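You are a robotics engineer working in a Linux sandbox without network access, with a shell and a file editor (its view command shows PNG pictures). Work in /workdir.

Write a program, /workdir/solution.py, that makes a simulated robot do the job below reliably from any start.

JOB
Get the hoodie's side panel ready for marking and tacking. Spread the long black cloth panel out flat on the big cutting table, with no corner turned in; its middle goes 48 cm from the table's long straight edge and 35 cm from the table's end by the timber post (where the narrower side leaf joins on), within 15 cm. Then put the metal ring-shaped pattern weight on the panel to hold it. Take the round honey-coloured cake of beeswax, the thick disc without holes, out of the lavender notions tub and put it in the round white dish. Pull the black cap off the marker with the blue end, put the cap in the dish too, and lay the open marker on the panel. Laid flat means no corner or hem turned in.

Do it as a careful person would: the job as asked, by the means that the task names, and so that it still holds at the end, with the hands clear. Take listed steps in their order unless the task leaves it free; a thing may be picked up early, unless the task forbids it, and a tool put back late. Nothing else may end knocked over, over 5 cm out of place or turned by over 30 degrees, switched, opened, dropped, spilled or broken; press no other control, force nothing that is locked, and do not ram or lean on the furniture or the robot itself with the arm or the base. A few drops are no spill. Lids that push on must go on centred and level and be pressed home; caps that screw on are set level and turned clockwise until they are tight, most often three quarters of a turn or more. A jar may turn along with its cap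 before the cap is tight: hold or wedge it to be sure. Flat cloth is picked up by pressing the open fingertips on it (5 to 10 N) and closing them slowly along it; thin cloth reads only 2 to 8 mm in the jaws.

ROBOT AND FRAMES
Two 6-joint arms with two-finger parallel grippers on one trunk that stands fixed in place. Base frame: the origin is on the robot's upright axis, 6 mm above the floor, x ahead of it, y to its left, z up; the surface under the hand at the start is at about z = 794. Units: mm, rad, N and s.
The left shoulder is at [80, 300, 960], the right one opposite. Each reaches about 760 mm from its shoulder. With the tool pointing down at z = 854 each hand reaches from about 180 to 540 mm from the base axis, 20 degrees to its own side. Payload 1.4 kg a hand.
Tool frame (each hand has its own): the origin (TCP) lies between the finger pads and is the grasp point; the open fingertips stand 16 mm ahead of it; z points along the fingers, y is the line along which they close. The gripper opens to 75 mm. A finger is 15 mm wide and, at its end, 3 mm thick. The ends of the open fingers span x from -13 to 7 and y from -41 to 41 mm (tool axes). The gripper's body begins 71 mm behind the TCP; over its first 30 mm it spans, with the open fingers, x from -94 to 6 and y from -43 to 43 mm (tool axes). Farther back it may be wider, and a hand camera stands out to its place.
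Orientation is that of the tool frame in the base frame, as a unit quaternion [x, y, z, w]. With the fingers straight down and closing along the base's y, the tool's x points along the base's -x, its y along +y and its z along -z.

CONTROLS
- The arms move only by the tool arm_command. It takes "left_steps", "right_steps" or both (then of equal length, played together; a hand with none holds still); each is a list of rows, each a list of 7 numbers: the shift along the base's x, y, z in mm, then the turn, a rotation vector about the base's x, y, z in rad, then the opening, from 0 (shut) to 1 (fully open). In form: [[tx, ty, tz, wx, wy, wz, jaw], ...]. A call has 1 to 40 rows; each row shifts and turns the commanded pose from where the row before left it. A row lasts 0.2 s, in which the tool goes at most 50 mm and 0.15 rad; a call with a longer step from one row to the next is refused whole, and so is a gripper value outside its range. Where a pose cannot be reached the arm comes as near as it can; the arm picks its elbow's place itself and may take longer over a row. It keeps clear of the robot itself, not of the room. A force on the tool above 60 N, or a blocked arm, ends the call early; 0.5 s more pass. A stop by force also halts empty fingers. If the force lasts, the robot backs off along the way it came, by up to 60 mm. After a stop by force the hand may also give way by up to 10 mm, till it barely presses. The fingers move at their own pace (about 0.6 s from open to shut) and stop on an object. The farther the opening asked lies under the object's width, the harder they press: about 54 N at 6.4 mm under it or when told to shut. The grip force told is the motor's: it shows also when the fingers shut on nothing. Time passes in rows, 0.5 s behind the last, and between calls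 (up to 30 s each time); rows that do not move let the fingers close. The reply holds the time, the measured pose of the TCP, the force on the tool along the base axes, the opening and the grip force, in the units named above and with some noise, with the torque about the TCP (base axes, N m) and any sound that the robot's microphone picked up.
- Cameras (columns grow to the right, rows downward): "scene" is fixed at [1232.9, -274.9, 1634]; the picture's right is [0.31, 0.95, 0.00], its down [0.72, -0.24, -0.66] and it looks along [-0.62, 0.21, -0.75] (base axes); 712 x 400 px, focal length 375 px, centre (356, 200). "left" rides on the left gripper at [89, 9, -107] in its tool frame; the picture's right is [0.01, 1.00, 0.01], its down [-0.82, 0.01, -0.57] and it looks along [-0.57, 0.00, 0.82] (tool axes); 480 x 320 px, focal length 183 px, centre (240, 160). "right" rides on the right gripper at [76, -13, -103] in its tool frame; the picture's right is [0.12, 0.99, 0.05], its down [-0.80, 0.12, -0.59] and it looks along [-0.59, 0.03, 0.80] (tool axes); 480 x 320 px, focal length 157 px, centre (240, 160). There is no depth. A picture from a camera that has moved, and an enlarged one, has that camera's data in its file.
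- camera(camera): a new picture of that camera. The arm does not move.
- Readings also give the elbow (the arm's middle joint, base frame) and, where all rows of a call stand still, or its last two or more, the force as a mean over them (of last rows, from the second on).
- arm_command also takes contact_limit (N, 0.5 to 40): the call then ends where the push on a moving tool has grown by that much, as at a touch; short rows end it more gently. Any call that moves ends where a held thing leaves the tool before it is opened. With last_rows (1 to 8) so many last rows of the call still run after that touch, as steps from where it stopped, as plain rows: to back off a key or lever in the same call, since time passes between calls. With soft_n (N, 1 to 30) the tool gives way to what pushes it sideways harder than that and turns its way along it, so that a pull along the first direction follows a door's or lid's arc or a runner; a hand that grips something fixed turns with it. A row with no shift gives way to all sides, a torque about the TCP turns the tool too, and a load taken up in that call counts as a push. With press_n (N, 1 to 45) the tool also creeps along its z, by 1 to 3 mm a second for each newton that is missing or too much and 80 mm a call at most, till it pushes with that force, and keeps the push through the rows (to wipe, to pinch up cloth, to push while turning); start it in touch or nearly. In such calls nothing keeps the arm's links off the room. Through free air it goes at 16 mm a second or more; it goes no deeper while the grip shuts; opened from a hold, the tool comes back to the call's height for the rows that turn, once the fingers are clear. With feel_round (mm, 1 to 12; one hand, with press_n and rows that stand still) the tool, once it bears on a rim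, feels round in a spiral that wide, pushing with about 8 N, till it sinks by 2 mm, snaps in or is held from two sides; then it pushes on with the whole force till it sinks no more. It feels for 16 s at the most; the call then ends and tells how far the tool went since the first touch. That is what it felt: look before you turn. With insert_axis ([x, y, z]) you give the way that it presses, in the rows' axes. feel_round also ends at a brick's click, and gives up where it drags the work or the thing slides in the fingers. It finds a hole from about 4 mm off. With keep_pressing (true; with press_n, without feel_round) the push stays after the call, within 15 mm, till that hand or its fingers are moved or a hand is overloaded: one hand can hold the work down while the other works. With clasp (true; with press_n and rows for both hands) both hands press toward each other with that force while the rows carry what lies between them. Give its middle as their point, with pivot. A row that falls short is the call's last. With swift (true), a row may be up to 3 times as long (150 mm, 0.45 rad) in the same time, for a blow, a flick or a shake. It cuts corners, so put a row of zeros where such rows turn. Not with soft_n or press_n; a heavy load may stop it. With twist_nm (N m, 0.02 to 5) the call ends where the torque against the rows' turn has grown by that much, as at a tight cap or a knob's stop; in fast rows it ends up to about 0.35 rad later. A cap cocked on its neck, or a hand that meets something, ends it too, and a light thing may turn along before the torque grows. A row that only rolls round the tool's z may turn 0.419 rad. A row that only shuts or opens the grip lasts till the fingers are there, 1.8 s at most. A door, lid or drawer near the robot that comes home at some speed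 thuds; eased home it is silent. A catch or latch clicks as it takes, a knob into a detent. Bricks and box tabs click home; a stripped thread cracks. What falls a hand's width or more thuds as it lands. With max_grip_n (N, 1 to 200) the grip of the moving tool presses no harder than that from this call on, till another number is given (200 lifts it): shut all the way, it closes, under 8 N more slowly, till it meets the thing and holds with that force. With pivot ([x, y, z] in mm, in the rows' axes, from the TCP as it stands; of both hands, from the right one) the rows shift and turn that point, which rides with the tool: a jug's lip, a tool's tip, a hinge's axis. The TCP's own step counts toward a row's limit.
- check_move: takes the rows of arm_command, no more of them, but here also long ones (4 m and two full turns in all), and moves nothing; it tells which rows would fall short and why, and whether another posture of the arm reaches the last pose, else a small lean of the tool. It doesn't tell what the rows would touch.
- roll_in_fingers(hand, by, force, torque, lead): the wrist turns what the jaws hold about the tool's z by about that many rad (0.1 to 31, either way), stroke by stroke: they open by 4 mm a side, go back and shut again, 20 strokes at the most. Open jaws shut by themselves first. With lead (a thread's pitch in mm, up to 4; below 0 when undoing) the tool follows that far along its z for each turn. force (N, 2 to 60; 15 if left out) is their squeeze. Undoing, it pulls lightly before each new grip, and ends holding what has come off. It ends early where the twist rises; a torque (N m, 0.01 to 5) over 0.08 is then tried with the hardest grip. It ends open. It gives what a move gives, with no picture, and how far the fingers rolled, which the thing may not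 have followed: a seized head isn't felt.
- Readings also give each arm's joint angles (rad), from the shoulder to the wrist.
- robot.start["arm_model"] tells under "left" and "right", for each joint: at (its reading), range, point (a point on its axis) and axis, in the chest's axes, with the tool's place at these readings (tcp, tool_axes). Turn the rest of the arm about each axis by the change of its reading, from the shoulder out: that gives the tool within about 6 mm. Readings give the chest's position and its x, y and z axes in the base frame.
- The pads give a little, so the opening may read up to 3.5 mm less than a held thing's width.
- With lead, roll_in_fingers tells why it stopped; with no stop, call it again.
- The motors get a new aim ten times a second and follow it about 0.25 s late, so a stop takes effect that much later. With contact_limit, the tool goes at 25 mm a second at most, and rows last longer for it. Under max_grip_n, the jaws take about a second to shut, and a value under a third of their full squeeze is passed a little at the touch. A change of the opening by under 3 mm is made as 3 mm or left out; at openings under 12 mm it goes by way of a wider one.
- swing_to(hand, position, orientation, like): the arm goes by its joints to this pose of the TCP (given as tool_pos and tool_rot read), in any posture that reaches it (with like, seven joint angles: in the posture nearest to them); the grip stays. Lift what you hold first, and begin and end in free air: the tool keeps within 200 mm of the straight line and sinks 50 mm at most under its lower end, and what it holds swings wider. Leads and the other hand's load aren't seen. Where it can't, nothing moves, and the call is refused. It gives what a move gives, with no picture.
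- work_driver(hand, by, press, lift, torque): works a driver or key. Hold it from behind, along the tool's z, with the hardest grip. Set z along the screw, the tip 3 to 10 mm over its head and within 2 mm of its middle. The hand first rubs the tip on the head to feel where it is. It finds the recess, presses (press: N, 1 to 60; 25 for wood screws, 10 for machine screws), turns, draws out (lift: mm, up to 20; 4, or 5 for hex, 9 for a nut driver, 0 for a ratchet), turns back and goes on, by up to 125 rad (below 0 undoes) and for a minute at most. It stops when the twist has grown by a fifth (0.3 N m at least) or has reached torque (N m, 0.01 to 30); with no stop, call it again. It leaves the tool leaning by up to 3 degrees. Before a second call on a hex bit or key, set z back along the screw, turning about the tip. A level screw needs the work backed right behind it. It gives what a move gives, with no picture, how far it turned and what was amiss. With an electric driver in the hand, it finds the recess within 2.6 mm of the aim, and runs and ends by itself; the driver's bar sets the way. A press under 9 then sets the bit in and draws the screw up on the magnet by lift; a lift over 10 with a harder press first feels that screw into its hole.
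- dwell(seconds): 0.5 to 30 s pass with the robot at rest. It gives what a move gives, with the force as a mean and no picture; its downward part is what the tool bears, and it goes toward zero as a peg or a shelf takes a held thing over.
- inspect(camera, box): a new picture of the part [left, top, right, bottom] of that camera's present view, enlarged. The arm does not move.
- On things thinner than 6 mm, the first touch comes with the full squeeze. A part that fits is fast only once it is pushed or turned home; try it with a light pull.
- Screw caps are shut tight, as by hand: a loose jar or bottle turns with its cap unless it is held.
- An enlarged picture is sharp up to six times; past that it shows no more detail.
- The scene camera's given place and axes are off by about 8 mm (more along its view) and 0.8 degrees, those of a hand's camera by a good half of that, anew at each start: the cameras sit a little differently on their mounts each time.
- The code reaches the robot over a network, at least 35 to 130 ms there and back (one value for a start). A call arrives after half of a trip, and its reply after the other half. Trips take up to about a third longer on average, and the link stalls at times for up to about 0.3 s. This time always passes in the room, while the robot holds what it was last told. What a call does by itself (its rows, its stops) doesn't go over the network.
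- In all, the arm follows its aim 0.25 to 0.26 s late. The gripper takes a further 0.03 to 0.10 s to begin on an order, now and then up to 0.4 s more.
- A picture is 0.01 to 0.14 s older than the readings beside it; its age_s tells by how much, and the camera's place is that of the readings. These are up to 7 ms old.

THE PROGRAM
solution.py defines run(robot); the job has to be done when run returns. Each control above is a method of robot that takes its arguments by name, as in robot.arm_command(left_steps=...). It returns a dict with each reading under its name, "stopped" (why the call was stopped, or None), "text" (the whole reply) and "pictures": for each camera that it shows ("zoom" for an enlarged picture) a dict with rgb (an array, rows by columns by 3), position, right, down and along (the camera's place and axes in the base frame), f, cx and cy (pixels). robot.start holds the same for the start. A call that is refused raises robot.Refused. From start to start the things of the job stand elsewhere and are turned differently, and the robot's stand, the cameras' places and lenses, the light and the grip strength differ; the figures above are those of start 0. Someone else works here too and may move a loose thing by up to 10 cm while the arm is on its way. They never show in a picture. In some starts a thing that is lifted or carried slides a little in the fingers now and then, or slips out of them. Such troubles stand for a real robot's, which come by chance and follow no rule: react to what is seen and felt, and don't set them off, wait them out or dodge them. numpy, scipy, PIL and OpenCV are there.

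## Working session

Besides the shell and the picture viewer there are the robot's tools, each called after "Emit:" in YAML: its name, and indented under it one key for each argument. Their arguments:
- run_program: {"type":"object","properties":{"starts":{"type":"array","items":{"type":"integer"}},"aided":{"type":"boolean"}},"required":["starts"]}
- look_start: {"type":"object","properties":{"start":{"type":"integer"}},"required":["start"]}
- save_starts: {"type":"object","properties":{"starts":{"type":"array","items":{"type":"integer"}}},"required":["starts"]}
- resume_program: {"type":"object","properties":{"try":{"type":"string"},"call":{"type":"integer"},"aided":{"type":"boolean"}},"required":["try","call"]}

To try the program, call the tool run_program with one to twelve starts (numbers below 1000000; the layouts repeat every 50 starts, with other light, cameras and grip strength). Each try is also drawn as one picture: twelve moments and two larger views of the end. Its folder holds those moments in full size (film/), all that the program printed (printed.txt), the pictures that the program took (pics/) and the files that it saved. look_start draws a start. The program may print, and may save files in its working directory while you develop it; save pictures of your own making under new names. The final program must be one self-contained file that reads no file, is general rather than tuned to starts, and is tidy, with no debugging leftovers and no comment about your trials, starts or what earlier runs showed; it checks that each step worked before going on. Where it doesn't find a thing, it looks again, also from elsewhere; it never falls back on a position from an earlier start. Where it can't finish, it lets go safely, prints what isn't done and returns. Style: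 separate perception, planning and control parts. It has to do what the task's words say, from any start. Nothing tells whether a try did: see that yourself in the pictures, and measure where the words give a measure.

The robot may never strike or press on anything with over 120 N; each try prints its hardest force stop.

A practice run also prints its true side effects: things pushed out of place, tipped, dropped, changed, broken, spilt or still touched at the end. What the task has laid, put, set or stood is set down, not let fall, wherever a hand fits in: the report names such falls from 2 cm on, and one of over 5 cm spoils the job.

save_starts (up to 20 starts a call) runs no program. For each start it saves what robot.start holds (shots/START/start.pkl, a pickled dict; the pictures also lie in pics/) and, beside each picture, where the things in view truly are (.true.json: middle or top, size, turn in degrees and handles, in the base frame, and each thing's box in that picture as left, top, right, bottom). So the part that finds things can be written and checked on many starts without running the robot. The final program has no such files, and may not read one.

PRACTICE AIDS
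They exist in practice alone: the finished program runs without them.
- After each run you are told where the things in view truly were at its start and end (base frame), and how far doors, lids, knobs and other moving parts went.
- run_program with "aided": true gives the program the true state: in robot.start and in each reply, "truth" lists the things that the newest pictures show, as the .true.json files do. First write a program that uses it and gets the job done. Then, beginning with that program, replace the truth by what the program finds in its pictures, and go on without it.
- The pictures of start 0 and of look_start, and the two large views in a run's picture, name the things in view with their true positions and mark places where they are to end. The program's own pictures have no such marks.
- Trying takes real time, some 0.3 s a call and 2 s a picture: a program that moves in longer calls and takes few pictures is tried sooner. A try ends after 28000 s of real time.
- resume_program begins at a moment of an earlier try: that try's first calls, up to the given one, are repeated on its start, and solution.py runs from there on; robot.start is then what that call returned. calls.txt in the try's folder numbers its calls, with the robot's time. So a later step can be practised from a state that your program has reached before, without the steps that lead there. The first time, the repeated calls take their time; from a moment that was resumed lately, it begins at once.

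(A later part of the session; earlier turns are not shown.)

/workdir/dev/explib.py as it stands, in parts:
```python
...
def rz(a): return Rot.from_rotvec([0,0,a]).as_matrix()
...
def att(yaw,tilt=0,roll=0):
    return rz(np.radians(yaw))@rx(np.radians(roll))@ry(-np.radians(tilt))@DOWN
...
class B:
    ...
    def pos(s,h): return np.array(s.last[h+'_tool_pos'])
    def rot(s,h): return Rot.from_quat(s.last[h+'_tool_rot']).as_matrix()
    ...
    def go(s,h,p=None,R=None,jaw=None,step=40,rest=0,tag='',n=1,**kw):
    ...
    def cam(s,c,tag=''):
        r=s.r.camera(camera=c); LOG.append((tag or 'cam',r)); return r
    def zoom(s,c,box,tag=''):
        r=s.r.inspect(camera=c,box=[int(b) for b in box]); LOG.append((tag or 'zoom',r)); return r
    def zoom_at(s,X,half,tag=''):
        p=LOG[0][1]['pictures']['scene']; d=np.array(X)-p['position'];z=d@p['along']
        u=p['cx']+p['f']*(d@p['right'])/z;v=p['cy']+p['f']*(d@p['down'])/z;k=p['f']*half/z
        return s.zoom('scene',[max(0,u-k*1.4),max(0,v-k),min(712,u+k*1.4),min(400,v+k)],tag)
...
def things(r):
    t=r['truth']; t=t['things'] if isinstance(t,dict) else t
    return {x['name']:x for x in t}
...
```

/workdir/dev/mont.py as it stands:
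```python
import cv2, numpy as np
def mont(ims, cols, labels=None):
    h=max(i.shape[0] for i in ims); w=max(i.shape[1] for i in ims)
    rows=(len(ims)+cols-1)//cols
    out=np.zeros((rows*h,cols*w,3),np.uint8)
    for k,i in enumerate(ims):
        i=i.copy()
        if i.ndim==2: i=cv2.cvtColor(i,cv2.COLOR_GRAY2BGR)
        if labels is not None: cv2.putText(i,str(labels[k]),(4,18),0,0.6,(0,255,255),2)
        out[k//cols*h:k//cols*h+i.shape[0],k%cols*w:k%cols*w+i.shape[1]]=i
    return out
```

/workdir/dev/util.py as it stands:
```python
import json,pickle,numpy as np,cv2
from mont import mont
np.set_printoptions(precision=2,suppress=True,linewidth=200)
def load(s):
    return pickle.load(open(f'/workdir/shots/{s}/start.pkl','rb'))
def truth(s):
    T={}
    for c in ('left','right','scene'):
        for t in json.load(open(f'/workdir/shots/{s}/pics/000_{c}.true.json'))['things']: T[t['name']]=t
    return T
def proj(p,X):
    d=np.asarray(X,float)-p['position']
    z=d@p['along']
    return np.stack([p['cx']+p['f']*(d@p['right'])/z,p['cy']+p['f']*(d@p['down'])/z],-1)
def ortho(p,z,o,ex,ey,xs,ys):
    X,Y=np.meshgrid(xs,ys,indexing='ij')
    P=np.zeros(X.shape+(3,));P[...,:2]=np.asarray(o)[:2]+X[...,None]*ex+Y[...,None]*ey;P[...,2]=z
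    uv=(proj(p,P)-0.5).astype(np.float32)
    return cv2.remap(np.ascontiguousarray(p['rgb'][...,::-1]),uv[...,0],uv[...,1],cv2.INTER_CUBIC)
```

```bash
cd /workdir/runs/004_start15; ls . pics | head -30; head -c 6000 printed.txt; python3 -c "
import pickle
L=pickle.load(open('log.pkl','rb'))
for t,r in L:
    if 'cmd' in r and r['cmd'][0]=='left' and r['t']>46 and r['t']<47: print(r['text'])
"; head -20 calls.txt
```

```text
.:
calls.txt
film
film.png
log.pkl
pics
printed.txt
solution.py

pics:
000_left.json
000_left.png
000_right.json
000_right.png
000_scene.json
000_scene.png
004_right.json
004_right.png
005_zoom.json
005_zoom.png
006_zoom.json
006_zoom.png
010_right.json
010_right.png
012_right.json
012_right.png
013_zoom.json
013_zoom.png
015_right.json
015_right.png
<class 'list'> dict_keys(['stopped', 'text', 't', 'left_tool_pos', 'left_tool_rot', 'left_wrist_force', 'left_torque', 'left_opening', 'left_grasp_force', 'left_joint angles', 'left_elbow', 'right_tool_pos', 'right_tool_rot', 'right_wrist_force', 'right_torque', 'right_opening', 'right_grasp_force', 'right_joint angles', 'right_elbow', 'chest position', 'chest axes', 'truth', 'pictures', 'arm_model'])
 t=1.2 r cmd [ 246.  -128.6 1036.1] err [0.2 0.  0. ] [0. 0. 0.] F [0.4, 0.2, 0.7] T [-0.02, 0.01, -0.01] o 75.0 0.0 
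t: 1.2
left_tool_pos: [305.6, 300.1, 1033.1]
left_tool_rot: [0.005, 1.0, 0.005, 0.002]
left_wrist_force: [-0.3, 0.5, 0.1]
left_mean force: [-0.2, -0.16, -0.28]
left_torque: [0.03, -0.03, -0.02]
left_opening: 75.0
left_grasp_force: 0.0
left_joint angles: [0.007, 0.082, 0.0, 1.525, 1.531, 1.58, -0.005]
left_elbow: [102.1, 300.1, 1223.0]
right_tool_pos: [246.2, -128.6, 1036.1]
right_tool_rot: [-0.001, 1.0, 0.016, 0.018]
right_wrist_force: [0.4, 0.2, 0.7]
right_mean force: [-0.01, -0.19, 0.15]
right_torque: [-0.02, 0.01, -0.01]
right_opening: 75.0
right_grasp_force: 0.0
right_joint angles: [0.639, 0.035, 0.0, 1.56, 1.497, 1.567, 0.637]
right_elbow: [82.8, -283.2, 1224.1]
right joints allow a turn about the tool's z of: [1.396, -2.967]
chest position: [0.1, -0.0, 960.0]
chest axes: [[1.0, 0.0, 0.0], [0.0, 1.0, 0.0], [0.0, 0.0, 1.0]]
dict_keys(['stopped', 'text', 't', 'left_tool_pos', 'left_tool_rot', 'left_wrist_force', 'left_mean force', 'left_torque', 'left_opening', 'left_grasp_force', 'left_joint angles', 'left_elbow', 'right_tool_pos', 'right_tool_rot', 'right_wrist_force', 'right_mean force', 'right_torque', 'right_opening', 'right_grasp_force', 'right_joint angles', 'right_elbow', "right joints allow a turn about the tool's z of", 'chest position', 'chest axes', 'truth', 'pictures']) dict_keys([])
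 t=2.3 r cmd [ 246.  -128.6 1036.1] err [0.2 0.  0. ] [0. 0. 0.] F [0.5, 0.5, 0.2] T [-0.01, -0.02, 0.03] o 75.0 0.0 
 t=3.5 r cmd [ 246.  -128.6 1036.1] err [0.2 0.  0. ] [0. 0. 0.] F [0.7, -0.7, -0.8] T [-0.03, 0.01, 0.02] o 75.0 0.0 
taken
dict_keys(['stopped', 'text', 'taken', 'truth', 'pictures'])
2.02 times; it has an f, cx and cy of its own {'position': array([1269. ,  177.8, 1638.3]), 'right': array([-0.22,  0.98,  0.  ]), 'down': array([ 0.66,  0.15, -0.73]), 'along': array([-0.72, -0.16, -0.68]), 'f': 1028.4, 'cx': 240.8, 'cy': 131.3, 'age_s': 0.073, 'rgb': (400, 712, 3)}
 t=4.8 l cmd [ 300.  330. 1020.] err [ 0.9 -0.2 -0.4] [0.23 0.57 0.11] F [3.6, 0.3, 1.1] T [-0.02, 0.04, 0.08] o 75.0 0.0 
 t=6.6 r cmd [ 330. -250.  980.] err [-0.9 -2.1  4.6] [-0.11 -0.23 -0.11] F [-3.4, -0.6, -0.2] T [0.0, 0.02, -0.04] o 75.0 0.0 
 t=8.1 r cmd [ 380. -250.  920.] err [-4.4 -0.3  2.5] [-0.11  0.   -0.11] F [-4.6, -0.4, -0.6] T [0.0, 0.02, -0.08] o 75.0 0.0 
 t=9.8 r cmd [ 380. -150.  920.] err [-1.6 -1.3  3.1] [ 0.46 -0.57  0.23] F [-4.3, -1.9, -0.5] T [0.02, 0.0, 0.05] o 75.0 0.1 
 t=11.8 r cmd [ 380. -350.  920.] err [-1.8  0.  -0.4] [-0.34  0.11 -0.23] F [-3.2, -0.3, -1.3] T [-0.06, -0.02, -0.02] o 75.0 0.2 
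 t=13.4 r cmd [ 380. -250.  920.] err [-1.2 -1.7 -0.8] [-0.11  0.11  0.23] F [-2.0, -0.8, -1.1] T [-0.01, -0.02, 0.0] o 75.0 0.0 
 t=15.9 r cmd [ 380. -250.  920.] err [-0.5 -0.9 -2.6] [-0.2   0.78 -0.59] F [4.7, 0.4, -0.5] T [-0.02, 0.04, -0.04] o 75.0 0.0 
 t=18.4 r cmd [ 380. -250.  920.] err [-0.2 -1.  -2.2] [-0.16  0.65 -0.4 ] F [4.6, 0.3, -0.1] T [0.02, 0.03, -0.03] o 75.0 0.1 
 t=23.3 r cmd [ 380. -250.  920.] err [-0.5  0.6 -1.8] [-0.16  0.81  0.33] F [4.9, 0.4, 0.6] T [0.02, 0.03, 0.05] o 75.0 0.0 
 t=25.8 r cmd [ 380. -250.  920.] err [ 0.1  0.  -1.1] [-0.16  0.65  0.08] F [3.5, 0.6, 0.9] T [-0.02, 0.03, 0.03] o 75.0 0.0 
 t=29.5 r cmd [ 380. -250.  920.] err [1.9 0.1 0.8] [ 0.25 -1.11 -0.73] F [-4.6, -1.9, -1.1] T [0.07, -0.1, -0.02] o 75.0 0.1 
 t=31.6 r cmd [ 480. -250.  920.] err [ 1.1  0.1 -4.7] [ 0.14  1.22 -0.21] F [4.6, 1.0, 1.3] T [0.01, 0.06, 0.0] o 75.0 0.1 
 t=33.2 r cmd [ 580. -250.  900.] err [-1.2 -0.5  1.3] [ 0.25  0.09 -0.05] F [-1.7, 0.0, 0.8] T [0.03, 0.07, -0.03] o 75.0 0.1 
 t=35.4 r cmd [ 380. -250.  920.] err [ 1.5 -0.2 -2.3] [-0.55  0.74 -0.22] F [4.4, 0.1, 0.9] T [-0.05, -0.01, -0.03] o 75.0 0.0 
 t=37.6 r cmd [ 380. -250.  920.] err [-0.8 -0.8  0.8] [ 0.3  -0.25 -0.07] F [-4.2, -2.0, -1.6] T [0.06, 0.0, -0.01] o 75.0 0.1 
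 t=39.5 r cmd [ 300. -200.  860.] err [-1.  -2.4 -0.3] [-0.44  0.5  -0.66] F [6.4, 2.4, 0.2] T [-0.09, -0.01, 0.01] o 75.0 0.1 
 t=41.1 r cmd [ 400. -250.  860.] err [-2.  -0.5  3.4] [ 0.   -0.57  0.57] F [-4.9, 0.2, 0.0] T [-0.02, -0.06, 0.04] o 75.0 0.1 
 t=43.3 r cmd [ 280. -350. 1000.] err [ 0.2  0.4 -4.4] [-0.34  1.03 -0.11] F [0.8, 0.5, -2.0] T [-0.04, -0.02, -0.02] o 75.0 0.0 
 t=45.5 l cmd [330. 100. 980.] err [0.2 2.4 1.5] [-0.3   0.2  -0.02] F [-4.7, 4.3, -3.3] T [-0.06, -0.02, -0.01] o 75.0 0.0 
 t=46.7 l cmd [330. -50. 960.] err [-0.6 53.4  8.5] [-0.71 -0.17  7.29] F [-5.1, 6.3, -3.5] T [-0.05, -0.01, 0.03] o 75.0 0.0 
 t=48.9 l cmd [330. -50. 960.] err [-1.8 52.4  1.9] [0.52 0.65 6.33] F [4.2, -4.1, 2.0] T [0.01, 0.05, -0.05] o 75.0 0.0 
 t=52.5 l cmd [330. -50. 960.] err [ 0.  54.6  2. ] [0.44 0.37 7.73] F [3.7, -2.3, 1.4] T [0.01, 0.02, 0.02] o 75.0 0.0 
 t=55.0 l cmd [ 330. -100.  900.] err [-0.8 53.6  8.2] [-1.17  1.05  6.47] F [0.7, -1.3, 0.9] T [0.01, 0.06, -0.05] o 75.0 0.1 
 t=56.8 l cmd [420.   0. 930.] err [ 0.4 54.6  3.2] [-0.9   1.01  7.12] F [-3.1, 1.6, -1.9] T [0.01, -0.05, 0.02] o 75.0 0.1 
 t=58.2 l cmd [440.  60. 930.] err [ 0.5 53.3  9. ] [-0.4  -0.61  6.93] F [-6.1, 1.8, -3.1] T [-0.01, -0.03, -0.03] o 75.0 0.0 
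 t=59.0 l cmd [420. 100. 960.] err [ 16.5  19.2 -19.4] [-4.26 -8.18  6.93] F [-2.6, 0.7, -1.5] T [0.05, -0.01, 0.05] o 75.0 0.1 
 t=60.5 l cmd [420. 100. 960.] err [ 16.7  19.7 -19.4] [-4.04 -8.24  6.91] F [-2.9, 0.8, -0.7] T [-0.01, -0.04, 0.01] o 56.0 0.1 
 t=61.9 l cmd [420. 100. 960.] err [ 16.6  19.7 -18.3] [-3.9  -8.16  6.9 ] F [-1.5, 0.2, 0.5] T [0.01, 0.01, 0.01] o 38.0 0.0 
 t: 46.7
left_tool_pos: [329.4, 3.4, 968.5]
left_tool_rot: [0.364, 0.931, -0.005, 0.004]
left_wrist_force: [-5.1, 6.3, -3.5]
left_torque: [-0.05, -0.01, 0.03]
left_opening: 75.0
left_grasp_force: 0.0
left_joint angles: [0.822, 0.724, 0.0, 0.88, 1.527, 1.566, 0.077]
left_elbow: [193.1, 157.0, 1158.0]
left hand out of reach, approached as far as the arm can: row 3 (row 3: joint 4 at its end (1 is at the shoulder); short by 16.0 mm and 0.035 rad)
right_tool_pos: [280.2, -349.6, 995.6]
right_tool_rot: [0.001, 1.0, -0.003, -0.009]
right_wrist_force: [0.3, 0.7, -2.8]
right_torque: [-0.04, -0.04, -0.03]
right_opening: 75.0
right_grasp_force: 0.0
right_joint angles: [-0.182, 0.002, 0.0, 1.765, 1.391, 1.578, -0.18]
right_elbow: [79.9, -304.0, 1224.0]
left joints allow a turn about the tool's z of: [2.094, -1.92]
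chest position: [0.1, -0.0, 960.0]
chest axes: [[1.0, 0.0, 0.0], [0.0, 1.0, 0.0], [0.0, 0.0, 1.0]]
1 1.2 s arm_command
2 2.3 s arm_command
3 3.5 s arm_command
4 3.5 s camera
5 3.6 s inspect
6 3.7 s inspect
7 4.8 s arm_command
8 6.6 s arm_command
9 6.7 s camera
10 8.1 s arm_command
11 8.1 s camera
12 8.2 s inspect
13 9.8 s arm_command
14 9.8 s camera
15 11.8 s arm_command
16 11.8 s camera
17 13.4 s arm_command
18 13.5 s camera
19 13.5 s inspect
20 15.9 s arm_command
```

```bash
cd /workdir/dev; cat >> util.py <<'E'
import glob,os
def rundir(n):
    return glob.glob(f'/workdir/runs/{int(n):03d}_*')[0]
def log(n):
    return pickle.load(open(rundir(n)+'/log.pkl','rb'))
def bgr(p): return np.ascontiguousarray(p['rgb'][...,::-1])
E
python3 -c "
from util import *
d=rundir(4)
z=sorted(glob.glob(d+'/pics/*zoom.png'))
cv2.imwrite('../view/a.png',mont([cv2.imread(f) for f in [z[i] for i in (0,1,2,4,5,7)]],2))
z=sorted(glob.glob(d+'/pics/*right.png')+glob.glob(d+'/pics/*left.png'))
z=[z[i] for i in (3,4,9,13,14,17,18,19,24,25,28,30)]
cv2.imwrite('../view/b.png',mont([cv2.imread(f) for f in z],4,[os.path.basename(f) for f in z]))
"
```

```text
(no output)
```

View /workdir/view/a.png

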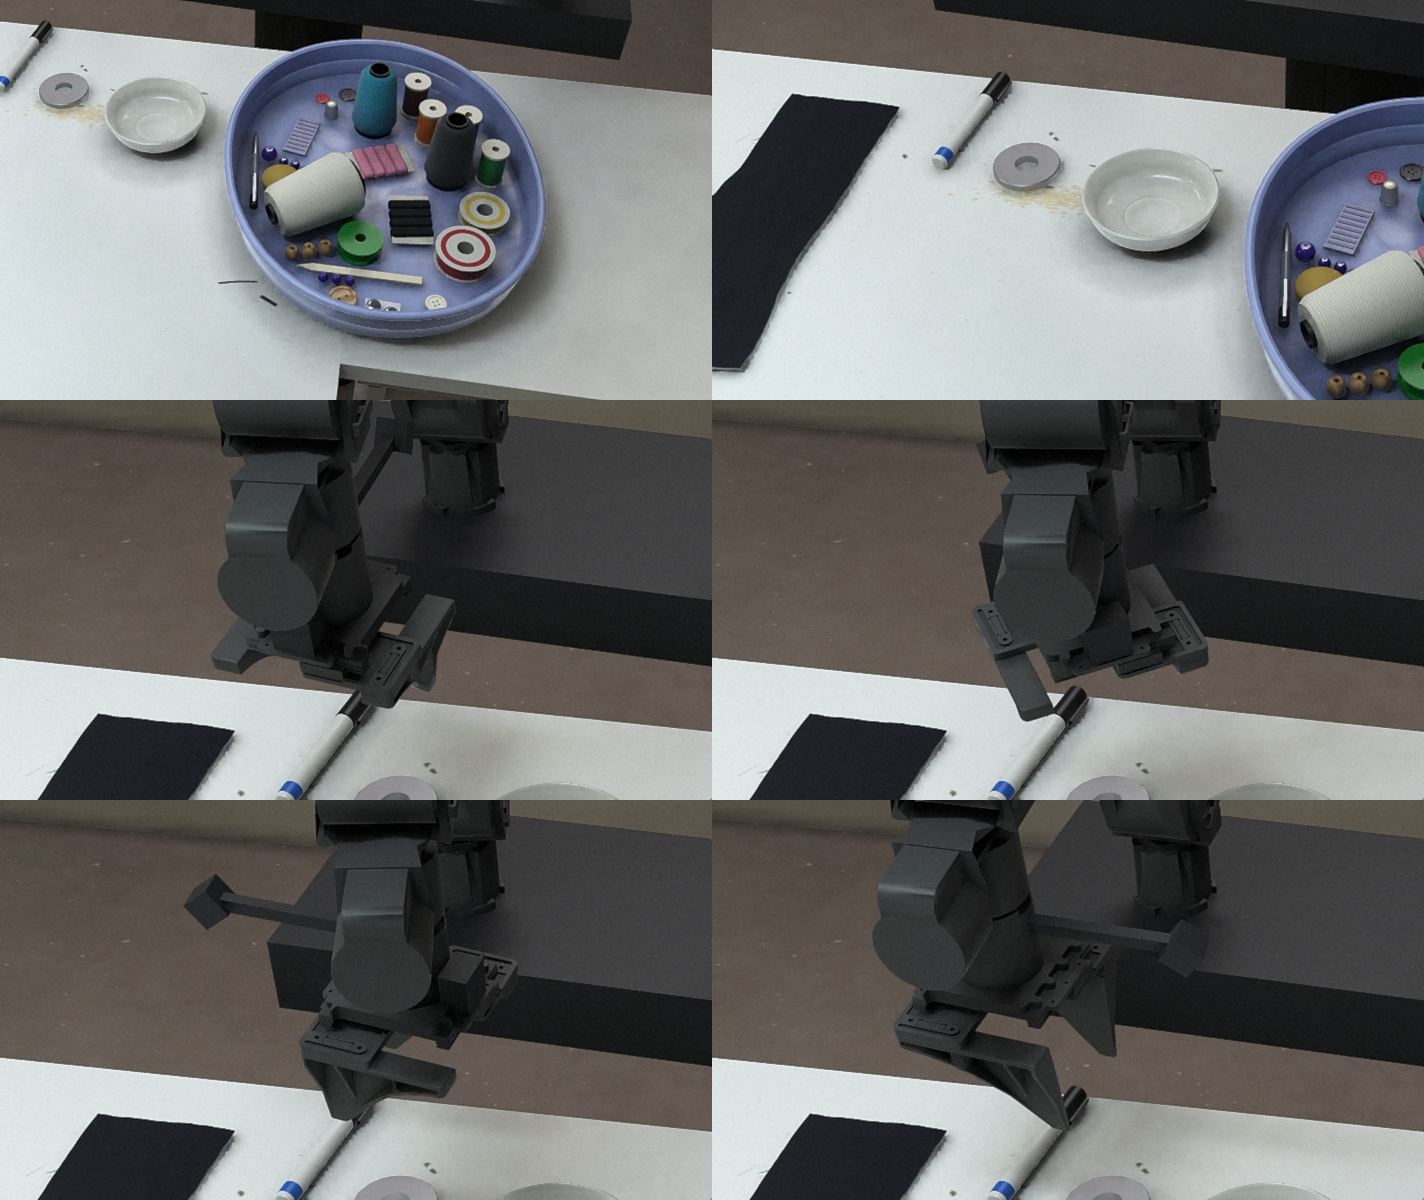

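View /workdir/view/b.png

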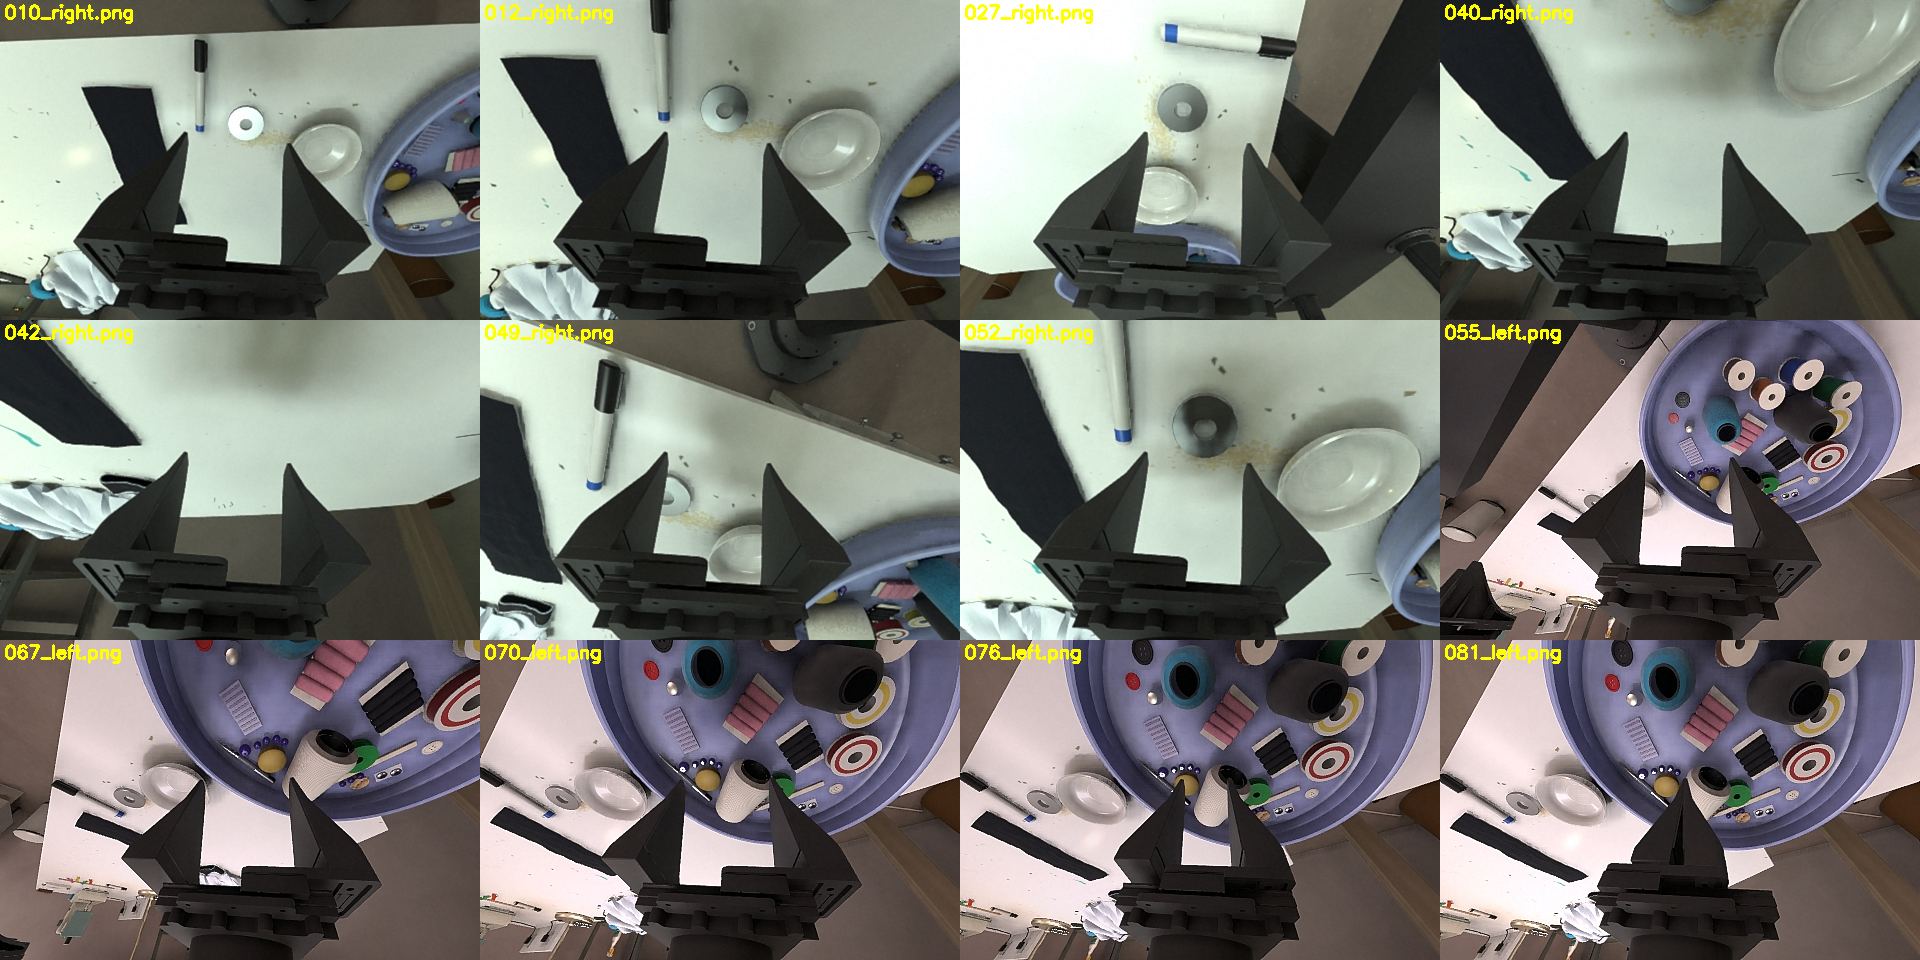

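```bash
cd /workdir/dev; cat >> util.py <<'E'
from scipy.optimize import least_squares
from scipy.spatial.transform import Rotation as Rot
_A=np.linspace(0,2*np.pi,90)
def circ(c,r,z): return np.c_[c[0]+r*np.cos(_A),c[1]+r*np.sin(_A),np.full(len(_A),z)]
def shape_pts(t):
    n=t['name']
    if 'box' not in t or 'centre' not in t: return None
    c=t['centre']
    if n=='black side panel': return np.array(t['own_corners'])
    z0,z1=t['foot_top_z']
    if t.get('tilt',0)>3 and 'marker' not in n: return None
    if n in('pattern weight','spool of thread','reel of ribbon','spare button','cake of beeswax'): return np.r_[circ(c,t['size'][0]/2,z0+.5),circ(c,t['size'][0]/2,z1-(3 if 'wax' in n else .5))]
    if n=='sorting dish': return np.r_[circ(c,59.3,z1-1),circ(c,30,z0)]
    if n=='purple bead': return np.concatenate([circ(c,(z1-z0)/2*np.cos(a),c[2]+(z1-z0)/2*np.sin(a)) for a in np.linspace(-1.5,1.5,13)])
def moved(p,x):
    R=Rot.from_rotvec(np.radians(x[3:6])).as_matrix()
    return dict(p,position=p['position']+x[:3],right=R@p['right'],down=R@p['down'],along=R@p['along'])
def true_cam(p,things):
    it=[(shape_pts(t),np.array(t['box'],float),t['name']) for t in things]; it=[i for i in it if i[0] is not None]
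    H,W=p['rgb'].shape[:2]
    def res(x):
        q=moved(p,x);o=[]
        for P,b,n in it:
            uv=proj(q,P); e=np.r_[uv.min(0),uv.max(0)]-(b+[0,0,1,1])
            ok=np.array([b[0]>1,b[1]>1,b[2]<W-2,b[3]<H-2])
            if ok.all(): o+=list(e)
        return np.r_[o,x[:3]/30,x[3:]/10]
    x=np.zeros(6)
    for fs in (8,2,.7): r=least_squares(res,x,loss='cauchy',f_scale=fs);x=r.x
    return x,r.fun[:-6]
E
python3 -c "
from util import *
L=log(4)
for t,r in L:
    if 'cmd' in r: last=r
    if t=='cam':
        (h,p),=r['pictures'].items()
        x,e=true_cam(p,r['truth'])
        R=Rot.from_rotvec(np.radians(x[3:])).as_matrix(); Rt=Rot.from_quat(last[h+'_tool_rot']).as_matrix()
        tcp=np.array(last[h+'_tool_pos']); d=p['position']+x[:3]+R@(tcp-p['position'])-tcp
        print(h[0],np.array(last[h+'_joint angles'])[[0,1,3,4,5,6]],'rot',x[3:].round(1),'tool',(Rt.T@x[3:]).round(1),'tcp',d.round(0),(Rt.T@d).round(),len(e),(abs(e)<1).sum())
"

```

```text
Traceback (most recent call last):
  File "<string>", line 8, in <module>
    x,e=true_cam(p,r['truth'])
        ~~~~~~~~^^^^^^^^^^^^^^
  File "/workdir/dev/util.py", line 44, in true_cam
    it=[(shape_pts(t),np.array(t['box'],float),t['name']) for t in things]; it=[i for i in it if i[0] is not None]
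                               ~^^^^^^^
KeyError: 'box'
```

```bash
cd /workdir/dev; python3 -c "
from util import *
L=log(4)
r=[r for t,r in L if t=='cam'][-6]
for t in r['truth']: print(t)
"

```

```text
{'name': 'black side panel', 'centre': [504.0, -451.0, 797.0], 'corners': [[670.0, -386.0, 797.0], [333.0, -397.0, 797.0], [336.0, -509.0, 797.0], [673.0, -498.0, 797.0]], 'top_z': 798.0, 'own_corners': [[333.0, -397.0, 797.0], [336.0, -509.0, 797.0], [673.0, -498.0, 797.0], [670.0, -386.0, 797.0]], 'lies_open': 1.0}
{'name': 'left end of the cutting table', 'top': [736.0, -196.0, 796.0], 'size': [340.0, 300.0], 'yaw': -87.0}
{'name': 'pattern weight', 'centre': [386.0, -249.0, 800.0], 'size': [62.0, 62.0, 8.0], 'yaw': 72.0, 'tilt': 0, 'foot_top_z': [796.0, 804.0]}
{'name': 'cake of beeswax', 'centre': [488.0, 48.0, 808.0], 'size': [44.0, 44.0, 16.0], 'yaw': -81.0, 'tilt': 0, 'foot_top_z': [800.0, 816.0]}
{'name': 'sorting dish', 'top': [428.0, -116.0, 803.0], 'size': [59.0, 59.0], 'yaw': -88.0}
{'name': 'fabric marker', 'centre': [341.0, -322.0, 803.0], 'size': [15.0, 15.0, 127.0], 'yaw': -95.0, 'tilt': 90, 'foot_top_z': [794.0, 813.0]}
{'name': 'thread cone', 'centre': [366.0, 137.0, 845.0], 'size': [54.0, 54.0, 90.0], 'yaw': -74.0, 'tilt': 0, 'foot_top_z': [800.0, 890.0]}
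{'name': 'thread cone', 'centre': [526.0, 90.0, 832.0], 'size': [72.0, 72.0, 105.0], 'yaw': 63.0, 'tilt': 95, 'foot_top_z': [785.0, 879.0]}
{'name': 'card of bias binding', 'centre': [430.0, 153.0, 805.0], 'size': [70.0, 47.0, 11.0], 'yaw': -66.0, 'tilt': 0, 'foot_top_z': [800.0, 811.0]}
{'name': 'purple bead', 'centre': [464.0, 71.0, 805.0], 'size': [11.0, 11.0, 10.0], 'yaw': -74.0, 'tilt': 0, 'foot_top_z': [800.0, 810.0]}
{'name': 'purple bead', 'centre': [475.0, 77.0, 805.0], 'size': [11.0, 11.0, 10.0], 'yaw': -74.0, 'tilt': 0, 'foot_top_z': [800.0, 810.0]}
{'name': 'notions tub', 'centre': [470.0, 155.0, 822.0], 'size': [334.0, 416.0, 52.0], 'yaw': -74.0, 'tilt': 0, 'foot_top_z': [796.0, 848.0]}
{'name': 'purple bead', 'centre': [457.0, 58.0, 805.0], 'size': [11.0, 11.0, 10.0], 'yaw': -74.0, 'tilt': 0, 'foot_top_z': [800.0, 810.0]}
{'name': 'purple bead', 'centre': [455.0, 44.0, 805.0], 'size': [11.0, 11.0, 10.0], 'yaw': -74.0, 'tilt': 0, 'foot_top_z': [800.0, 810.0]}
{'name': 'ribbed plastic tag', 'centre': [405.0, 57.0, 802.0], 'size': [28.0, 60.0, 4.0], 'yaw': -99.0, 'tilt': 0, 'foot_top_z': [800.0, 804.0]}
{'name': 'thread cone', 'centre': [432.0, 229.0, 845.0], 'size': [54.0, 54.0, 90.0], 'yaw': -74.0, 'tilt': 0, 'foot_top_z': [800.0, 890.0]}
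```

```bash
cd /workdir/dev; ls ../runs/004_start15/pics | grep true | head -3; python3 -c "
from util import *
for s in range(40):
    d=load(s);o=''
    for h in ('left','right','scene'):
        p=d['pictures'][h]
        x,e=true_cam(p,json.load(open(f'../shots/{s}/pics/000_{h}.true.json'))['things'])
        if (abs(e)<1).sum()<11 or h=='scene': continue
        R=Rot.from_rotvec(np.radians(x[3:])).as_matrix()
        tcp=np.array(d[h+'_tool_pos']); dd=p['position']+x[:3]+R@(tcp-p['position'])-tcp
        o+=f' {h[0]} rot {x[3:].round(1)} tcp {dd.round()} {len(e)} {(abs(e)<1).sum()} |'
    print(s,o)
"

```

```text
Traceback (most recent call last):
  File "<string>", line 7, in <module>
    x,e=true_cam(p,json.load(open(f'../shots/{s}/pics/000_{h}.true.json'))['things'])
        ~~~~~~~~^^^^^^^^^^^^^^^^^^^^^^^^^^^^^^^^^^^^^^^^^^^^^^^^^^^^^^^^^^^^^^^^^^^^^
  File "/workdir/dev/util.py", line 44, in true_cam
    it=[(shape_pts(t),np.array(t['box'],float),t['name']) for t in things]; it=[i for i in it if i[0] is not None]
                               ~^^^^^^^
KeyError: 'box'
```

```bash
cd /workdir/dev; sed -i "s/for t in things\]; it=/for t in things if 'box' in t]; it=/" util.py; python3 -c "
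from util import *
for s in range(40):
    d=load(s);o=''
    for h in ('left','right','scene'):
        p=d['pictures'][h]
        x,e=true_cam(p,json.load(open(f'../shots/{s}/pics/000_{h}.true.json'))['things'])
        if (abs(e)<1).sum()<11 or h=='scene': continue
        R=Rot.from_rotvec(np.radians(x[3:])).as_matrix()
        tcp=np.array(d[h+'_tool_pos']); dd=p['position']+x[:3]+R@(tcp-p['position'])-tcp
        o+=f' {h[0]} rot {x[3:].round(1)} tcp {dd.round()} {len(e)} {(abs(e)<1).sum()} |'
    print(s,o)
"

```

```text
0  l rot [-0.6  1.6 -2.9] tcp [ 4. -3. -3.] 28 26 | r rot [-0.5  0.2 -0.6] tcp [-2.  5.  4.] 32 24 |
1  l rot [-0.3  0.7 -2.3] tcp [ 7.  1. -6.] 32 29 | r rot [-3.1  3.1  4.3] tcp [-6. -6. -3.] 32 22 |
2  l rot [ 0.3 -0.5 -2.5] tcp [-7. -3.  9.] 24 21 | r rot [-1.  -2.2 -1.4] tcp [-2.  2. -2.] 32 22 |
3  l rot [-1.5 -3.2 -0.3] tcp [ 5.  0. -3.] 24 21 |
4  l rot [ 0.5 -0.4  2.7] tcp [ -0.   7. -14.] 24 19 | r rot [-1.4 -1.8  1.4] tcp [-1. -6. -2.] 24 19 |
5  l rot [ 3.7 -0.3 -0.1] tcp [ 4. -5. -2.] 24 23 | r rot [-1.2  1.3  1.1] tcp [11. -4. -8.] 28 23 |
6  l rot [2.3 3.4 2.5] tcp [ -0.   5. -12.] 24 22 | r rot [ 0.4 -3.  -2.3] tcp [ 6. -7. -5.] 24 21 |
7  l rot [-1.5  0.3  6.4] tcp [ 1.  4. -3.] 20 16 | r rot [-1.2  0.   0.2] tcp [ 1. -6. -5.] 28 24 |
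8  l rot [ 0.6 -0.4 -2.7] tcp [ 4.  3. -3.] 24 20 | r rot [-0.3  0.3 -2.8] tcp [ 2. -2. -1.] 32 22 |
9  l rot [ 0.  -0.4  4.3] tcp [ 0. -2. -7.] 28 26 | r rot [-1.9  2.9 -4.8] tcp [ 0. -8. -6.] 32 20 |
10  l rot [-1.2  2.7  1.4] tcp [-6.  3.  9.] 24 17 |
11  l rot [-1.6  0.7 -3.5] tcp [ 2. -6. -7.] 20 16 |
12  l rot [-0.8  2.2 -0.9] tcp [  0.  -9. -11.] 32 31 | r rot [-1.2  0.9  3.7] tcp [ 2. -1. -5.] 32 25 |
13  l rot [-0.1 -0.3  1.1] tcp [-3.  8.  3.] 28 25 | r rot [-0.9  2.  -2. ] tcp [-7. -2.  9.] 36 28 |
14  l rot [ 2.1 -0.1 -0.8] tcp [-2.  1. -4.] 24 22 |
15  l rot [ 0.1 -0.7 -3.2] tcp [ 9. -3. -7.] 32 29 | r rot [-3.4  3.4 -5. ] tcp [  2. -20.  -2.] 36 22 |
16  l rot [1.7 1.1 0.2] tcp [ 4. -4. -4.] 24 18 | r rot [-0.5  2.6 -0.9] tcp [-10.  -2.   8.] 16 11 |
17 
18  l rot [ 1.9  4.3 -1.2] tcp [2. 2. 1.] 28 22 |
19  l rot [-0.7  2.7 -0.7] tcp [ 1. -5. -5.] 32 27 | r rot [-0.2 -4.   2. ] tcp [10.  0. -5.] 28 23 |
20  l rot [ 0.4 -2.6  0.2] tcp [ 2.  4. -6.] 28 23 |
21  l rot [ 0.5 -2.9  1.3] tcp [2. 1. 3.] 20 16 |
22  l rot [ 2.2 -1.8 -7.3] tcp [ 0. -6.  1.] 28 21 |
23  l rot [1.2 0.1 1.2] tcp [12.  2. -8.] 32 30 | r rot [-2.2  0.5 -0.9] tcp [-2. -7. -6.] 36 26 |
24  l rot [0.6 0.6 2.4] tcp [ 2.  5. -3.] 20 17 |
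25  l rot [-1.2  1.   3.5] tcp [3. 3. 3.] 24 22 |
26  l rot [-0.8  3.2 -0.8] tcp [-2. -4. -2.] 16 14 |
27  l rot [ 0.7 -1.2  0.1] tcp [ 4.  3. -7.] 24 21 | r rot [ 0.4  3.6 -1. ] tcp [ 4. -9. -0.] 28 22 |
28  l rot [-0.2  1.5  1.8] tcp [ 1.  0. -3.] 24 23 | r rot [-0.7 -0.1 -0.4] tcp [ 7. -5. -6.] 20 17 |
29  l rot [-0.6 -1.9  0.6] tcp [ 7. -4. -8.] 20 20 | r rot [ 1.5  1.1 -1.3] tcp [ 6. -0. -2.] 28 17 |
30  l rot [ 2.1 -2.5 -2.9] tcp [  3.  -3. -11.] 28 23 | r rot [-0.1  1.4 -0.2] tcp [ 2.  0. -1.] 32 21 |
31  l rot [ 0.3 -2.5 -0.9] tcp [-1. -5. -4.] 24 20 |
32  l rot [-1.1 -1.9  2. ] tcp [ 7. -5. -7.] 24 18 |
33  l rot [-1.4 -1.4  2. ] tcp [ 8. -2.  2.] 32 27 | r rot [-1.5 -1.4 -1.8] tcp [ 9. -2. -4.] 36 29 |
34  l rot [ 0.4  0.8 -1.4] tcp [ -1.  -5. -12.] 20 17 | r rot [ 0.8  2.2 -1.4] tcp [ 1. -0. -4.] 28 20 |
35  l rot [ 0.1 -1.1  3. ] tcp [10. -2. -1.] 24 20 |
36  l rot [ 1.6 -0.3 -0.8] tcp [ 3.  1. -2.] 24 20 | r rot [-0.   0.8  0.5] tcp [ 0. -4.  1.] 28 20 |
37  l rot [1.3 0.9 0.2] tcp [ 9.  2. -1.] 20 18 | r rot [-0.1  2.5  0.9] tcp [ 1. -1. -6.] 24 21 |
38  l rot [-0.1 -4.1  1.3] tcp [  4.  -2. -14.] 20 17 |
39  l rot [-0.2 -0.1 -2.5] tcp [ 0. -5.  1.] 24 21 | r rot [ 1.1 -1.5  1. ] tcp [  5.  -3. -11.] 32 22 |
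```

```bash
cd /workdir/dev; cat > kin.py <<'E'
import numpy as np, cv2
from scipy.spatial.transform import Rotation as Rot
def turn(v): return cv2.Rodrigues(np.asarray(v,float))[0]
def turn_of(m): return Rot.from_matrix(m).as_rotvec()
class Chain:
    def __init__(s,m):
        s.used=[i for i,a in enumerate(m['axis']) if np.any(a)]
        s.at,s.range,s.point,s.axis=(np.array(m[k],float)[s.used] for k in ('at','range','point','axis'))
        s.tcp=np.array(m['tcp']);s.axes=Rot.from_matrix(np.array(m['tool_axes']).T).as_matrix()
    def fk(s,q):
        R=np.eye(3);t=np.zeros(3);P=[];A=[]
        for p,a,d in zip(s.point,s.axis,q-s.at):
            P.append(R@p+t);A.append(R@a);R=R@turn(a*d);t=P[-1]-R@p
        tcp=R@s.tcp+t;A=np.array(A)
        return tcp,R@s.axes,np.c_[np.cross(A,tcp-np.array(P)),A].T
    def ik(s,p,R,q=None,m=0.03):
        q=s.at.copy() if q is None else q.copy()
        W=np.array([1,1,1,100,100,100.])
        for i in range(40):
            a,b,J=s.fk(q);e=np.r_[p-a,turn_of(R@b.T)]*W
            if np.linalg.norm(e)<.1:break
            J=J*W[:,None];d=np.linalg.solve(J.T@J+20*np.eye(6),J.T@e)
            q=np.clip(q+d*min(1,.5/abs(d).max()),s.range[:,0]+m,s.range[:,1]-m)
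        return q,np.linalg.norm(e)
E
python3 -c "
from util import *
from kin import *
from explib import att
L=log(4);C={h:Chain(L[0][1]['arm_model'][h]) for h in ('left','right')}
E=[]
for t,r in L:
    if 'cmd' in r:
        h=r['cmd'][0];c=C[h];p,R,J=c.fk(np.array(r[h+'_joint angles'])[c.used])
        E.append(np.r_[p+r['chest position']-r[h+'_tool_pos'],np.degrees(turn_of(R@Rot.from_quat(r[h+'_tool_rot']).as_matrix().T))])
print(abs(np.array(E)).max(0))
c=C['right']
for z in (810,840,880,920,960,1000,1040):
    o=[]
    for t in (-30,-20,-10,0,10,20,30,35,40,50):
        ok=[r for r in range(100,760,10) if c.ik(np.array([60+r,-300,z-960.]),att(0,t))[1]<.5]
        o.append(f'{t}:{min(ok)}-{max(ok)}' if ok else f'{t}:-')
    print(z,*o)
for r,t in((440,0),(460,0),(480,0),(560,20),(600,30),(610,30)): print(r,t,c.ik(np.array([60+r,-300,810-960.]),att(0,t)))
"

```

```text
[0.51 0.69 0.39 0.11 0.18 0.08]
810 -30:100-330 -20:100-380 -10:100-430 0:100-480 10:100-520 20:100-570 30:150-610 35:180-630 40:210-650 50:260-690
840 -30:100-310 -20:100-370 -10:100-420 0:100-470 10:100-520 20:100-560 30:100-600 35:100-620 40:120-640 50:240-680
880 -30:100-280 -20:100-340 -10:100-400 0:100-460 10:100-500 20:100-550 30:100-590 35:100-610 40:110-640 50:150-680
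920 -30:100-220 -20:100-290 -10:100-370 0:100-430 10:100-490 20:100-530 30:100-580 35:100-600 40:100-620 50:130-670
960 -30:- -20:100-210 -10:100-310 0:100-400 10:100-460 20:100-510 30:100-560 35:100-580 40:100-610 50:100-650
1000 -30:- -20:- -10:- 0:110-340 10:100-430 20:100-490 30:100-540 35:100-560 40:100-590 50:100-640
1040 -30:- -20:- -10:- 0:- 10:140-370 20:110-450 30:100-510 35:100-540 40:100-560 50:100-610
440 0 (array([0.  , 0.97, 1.07, 1.1 , 1.57, 0.  ]), np.float64(0.007711394956870215))
460 0 (array([0.  , 1.09, 0.85, 1.2 , 1.57, 0.  ]), np.float64(0.05890606047644709))
480 0 (array([0.  , 1.27, 0.5 , 1.38, 1.57, 0.  ]), np.float64(0.016594453116924632))
560 20 (array([0.  , 1.21, 0.61, 0.97, 1.57, 0.  ]), np.float64(0.03149669980829094))
600 30 (array([0.  , 1.2 , 0.67, 0.75, 1.57, 0.  ]), np.float64(0.015781375603325324))
610 30 (array([0.  , 1.33, 0.42, 0.87, 1.57, 0.  ]), np.float64(0.05710421835176058))
```

```bash
cd /workdir; cat >> dev/explib.py <<'E'
def rel(b,h,p=None,R=None,**kw):
    b.cp[h]=b.pos(h); b.cr[h]=b.rot(h)
    return b.go(h,p,R,**kw)
def extra(r):
    return [l for l in r['text'].split('\n') if not l.startswith(('t:','left_','right_','chest','right joints','left joints'))]
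def cloth(b):
    c=things(b.last).get('black side panel')
    if c: print('   cloth',c['centre'],c['lies_open'],c['top_z'],np.array(c['own_corners']).astype(int).tolist())
E
cat > dev/e2.py <<'E'
def main(b):
    T=things(b.last); h='right'
    G=T['left end of the cutting table']; g=np.array(G['top']); a=np.radians(G['yaw']+90); zt=g[2]
    ex=rz(a)[:,0]; ey=rz(a)[:,1]
    c=np.array(T['black side panel']['centre'])
    off={736:0,710:-50,672:-100}.get(int(g[0]),0)
    p=c+off*ex; p[2]=zt+50
    yaw=np.degrees(a)
    b.go(h,b.pos(h)*[1,1,0]+[0,0,960])
    b.go(h,p+[0,0,50],att(yaw,25)); b.go(h,p,rest=2)
    for i in range(3): rel(b,h,p,att(yaw,25),rest=1)
    r=rel(b,h,p-[0,0,60],step=5,contact_limit=6,tag='touch'); print(extra(r), b.pos(h)[2]-zt)
    r=rel(b,h,rest=2); print(b.pos(h)[2]-zt)
    r=rel(b,h,rest=5,press_n=7,tag='press'); print(extra(r), b.pos(h)[2]-zt)
    b.cam(h); b.zoom_at(c,250); cloth(b)
    way=[g-130*ex-220*ey,g-70*ex-140*ey,g-50*ex-50*ey]
    for w,t in zip(way,(28,32,35)):
        q=w+off*ex; q[2]=b.pos(h)[2]
        r=rel(b,h,q,att(yaw,t),step=8,press_n=7,tag='slide'); print(extra(r), b.pos(h)[2]-zt)
        b.zoom_at(w,250); cloth(b)
    b.cam(h)
    rel(b,h,b.pos(h)+[0,0,40],step=5)
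    rel(b,h,[400,-250,950],att(0,10))
    b.cam(h); b.zoom_at(w,250); cloth(b)
E
cat dev/explib.py dev/e2.py > solution.py
```

```text
(no output)
```

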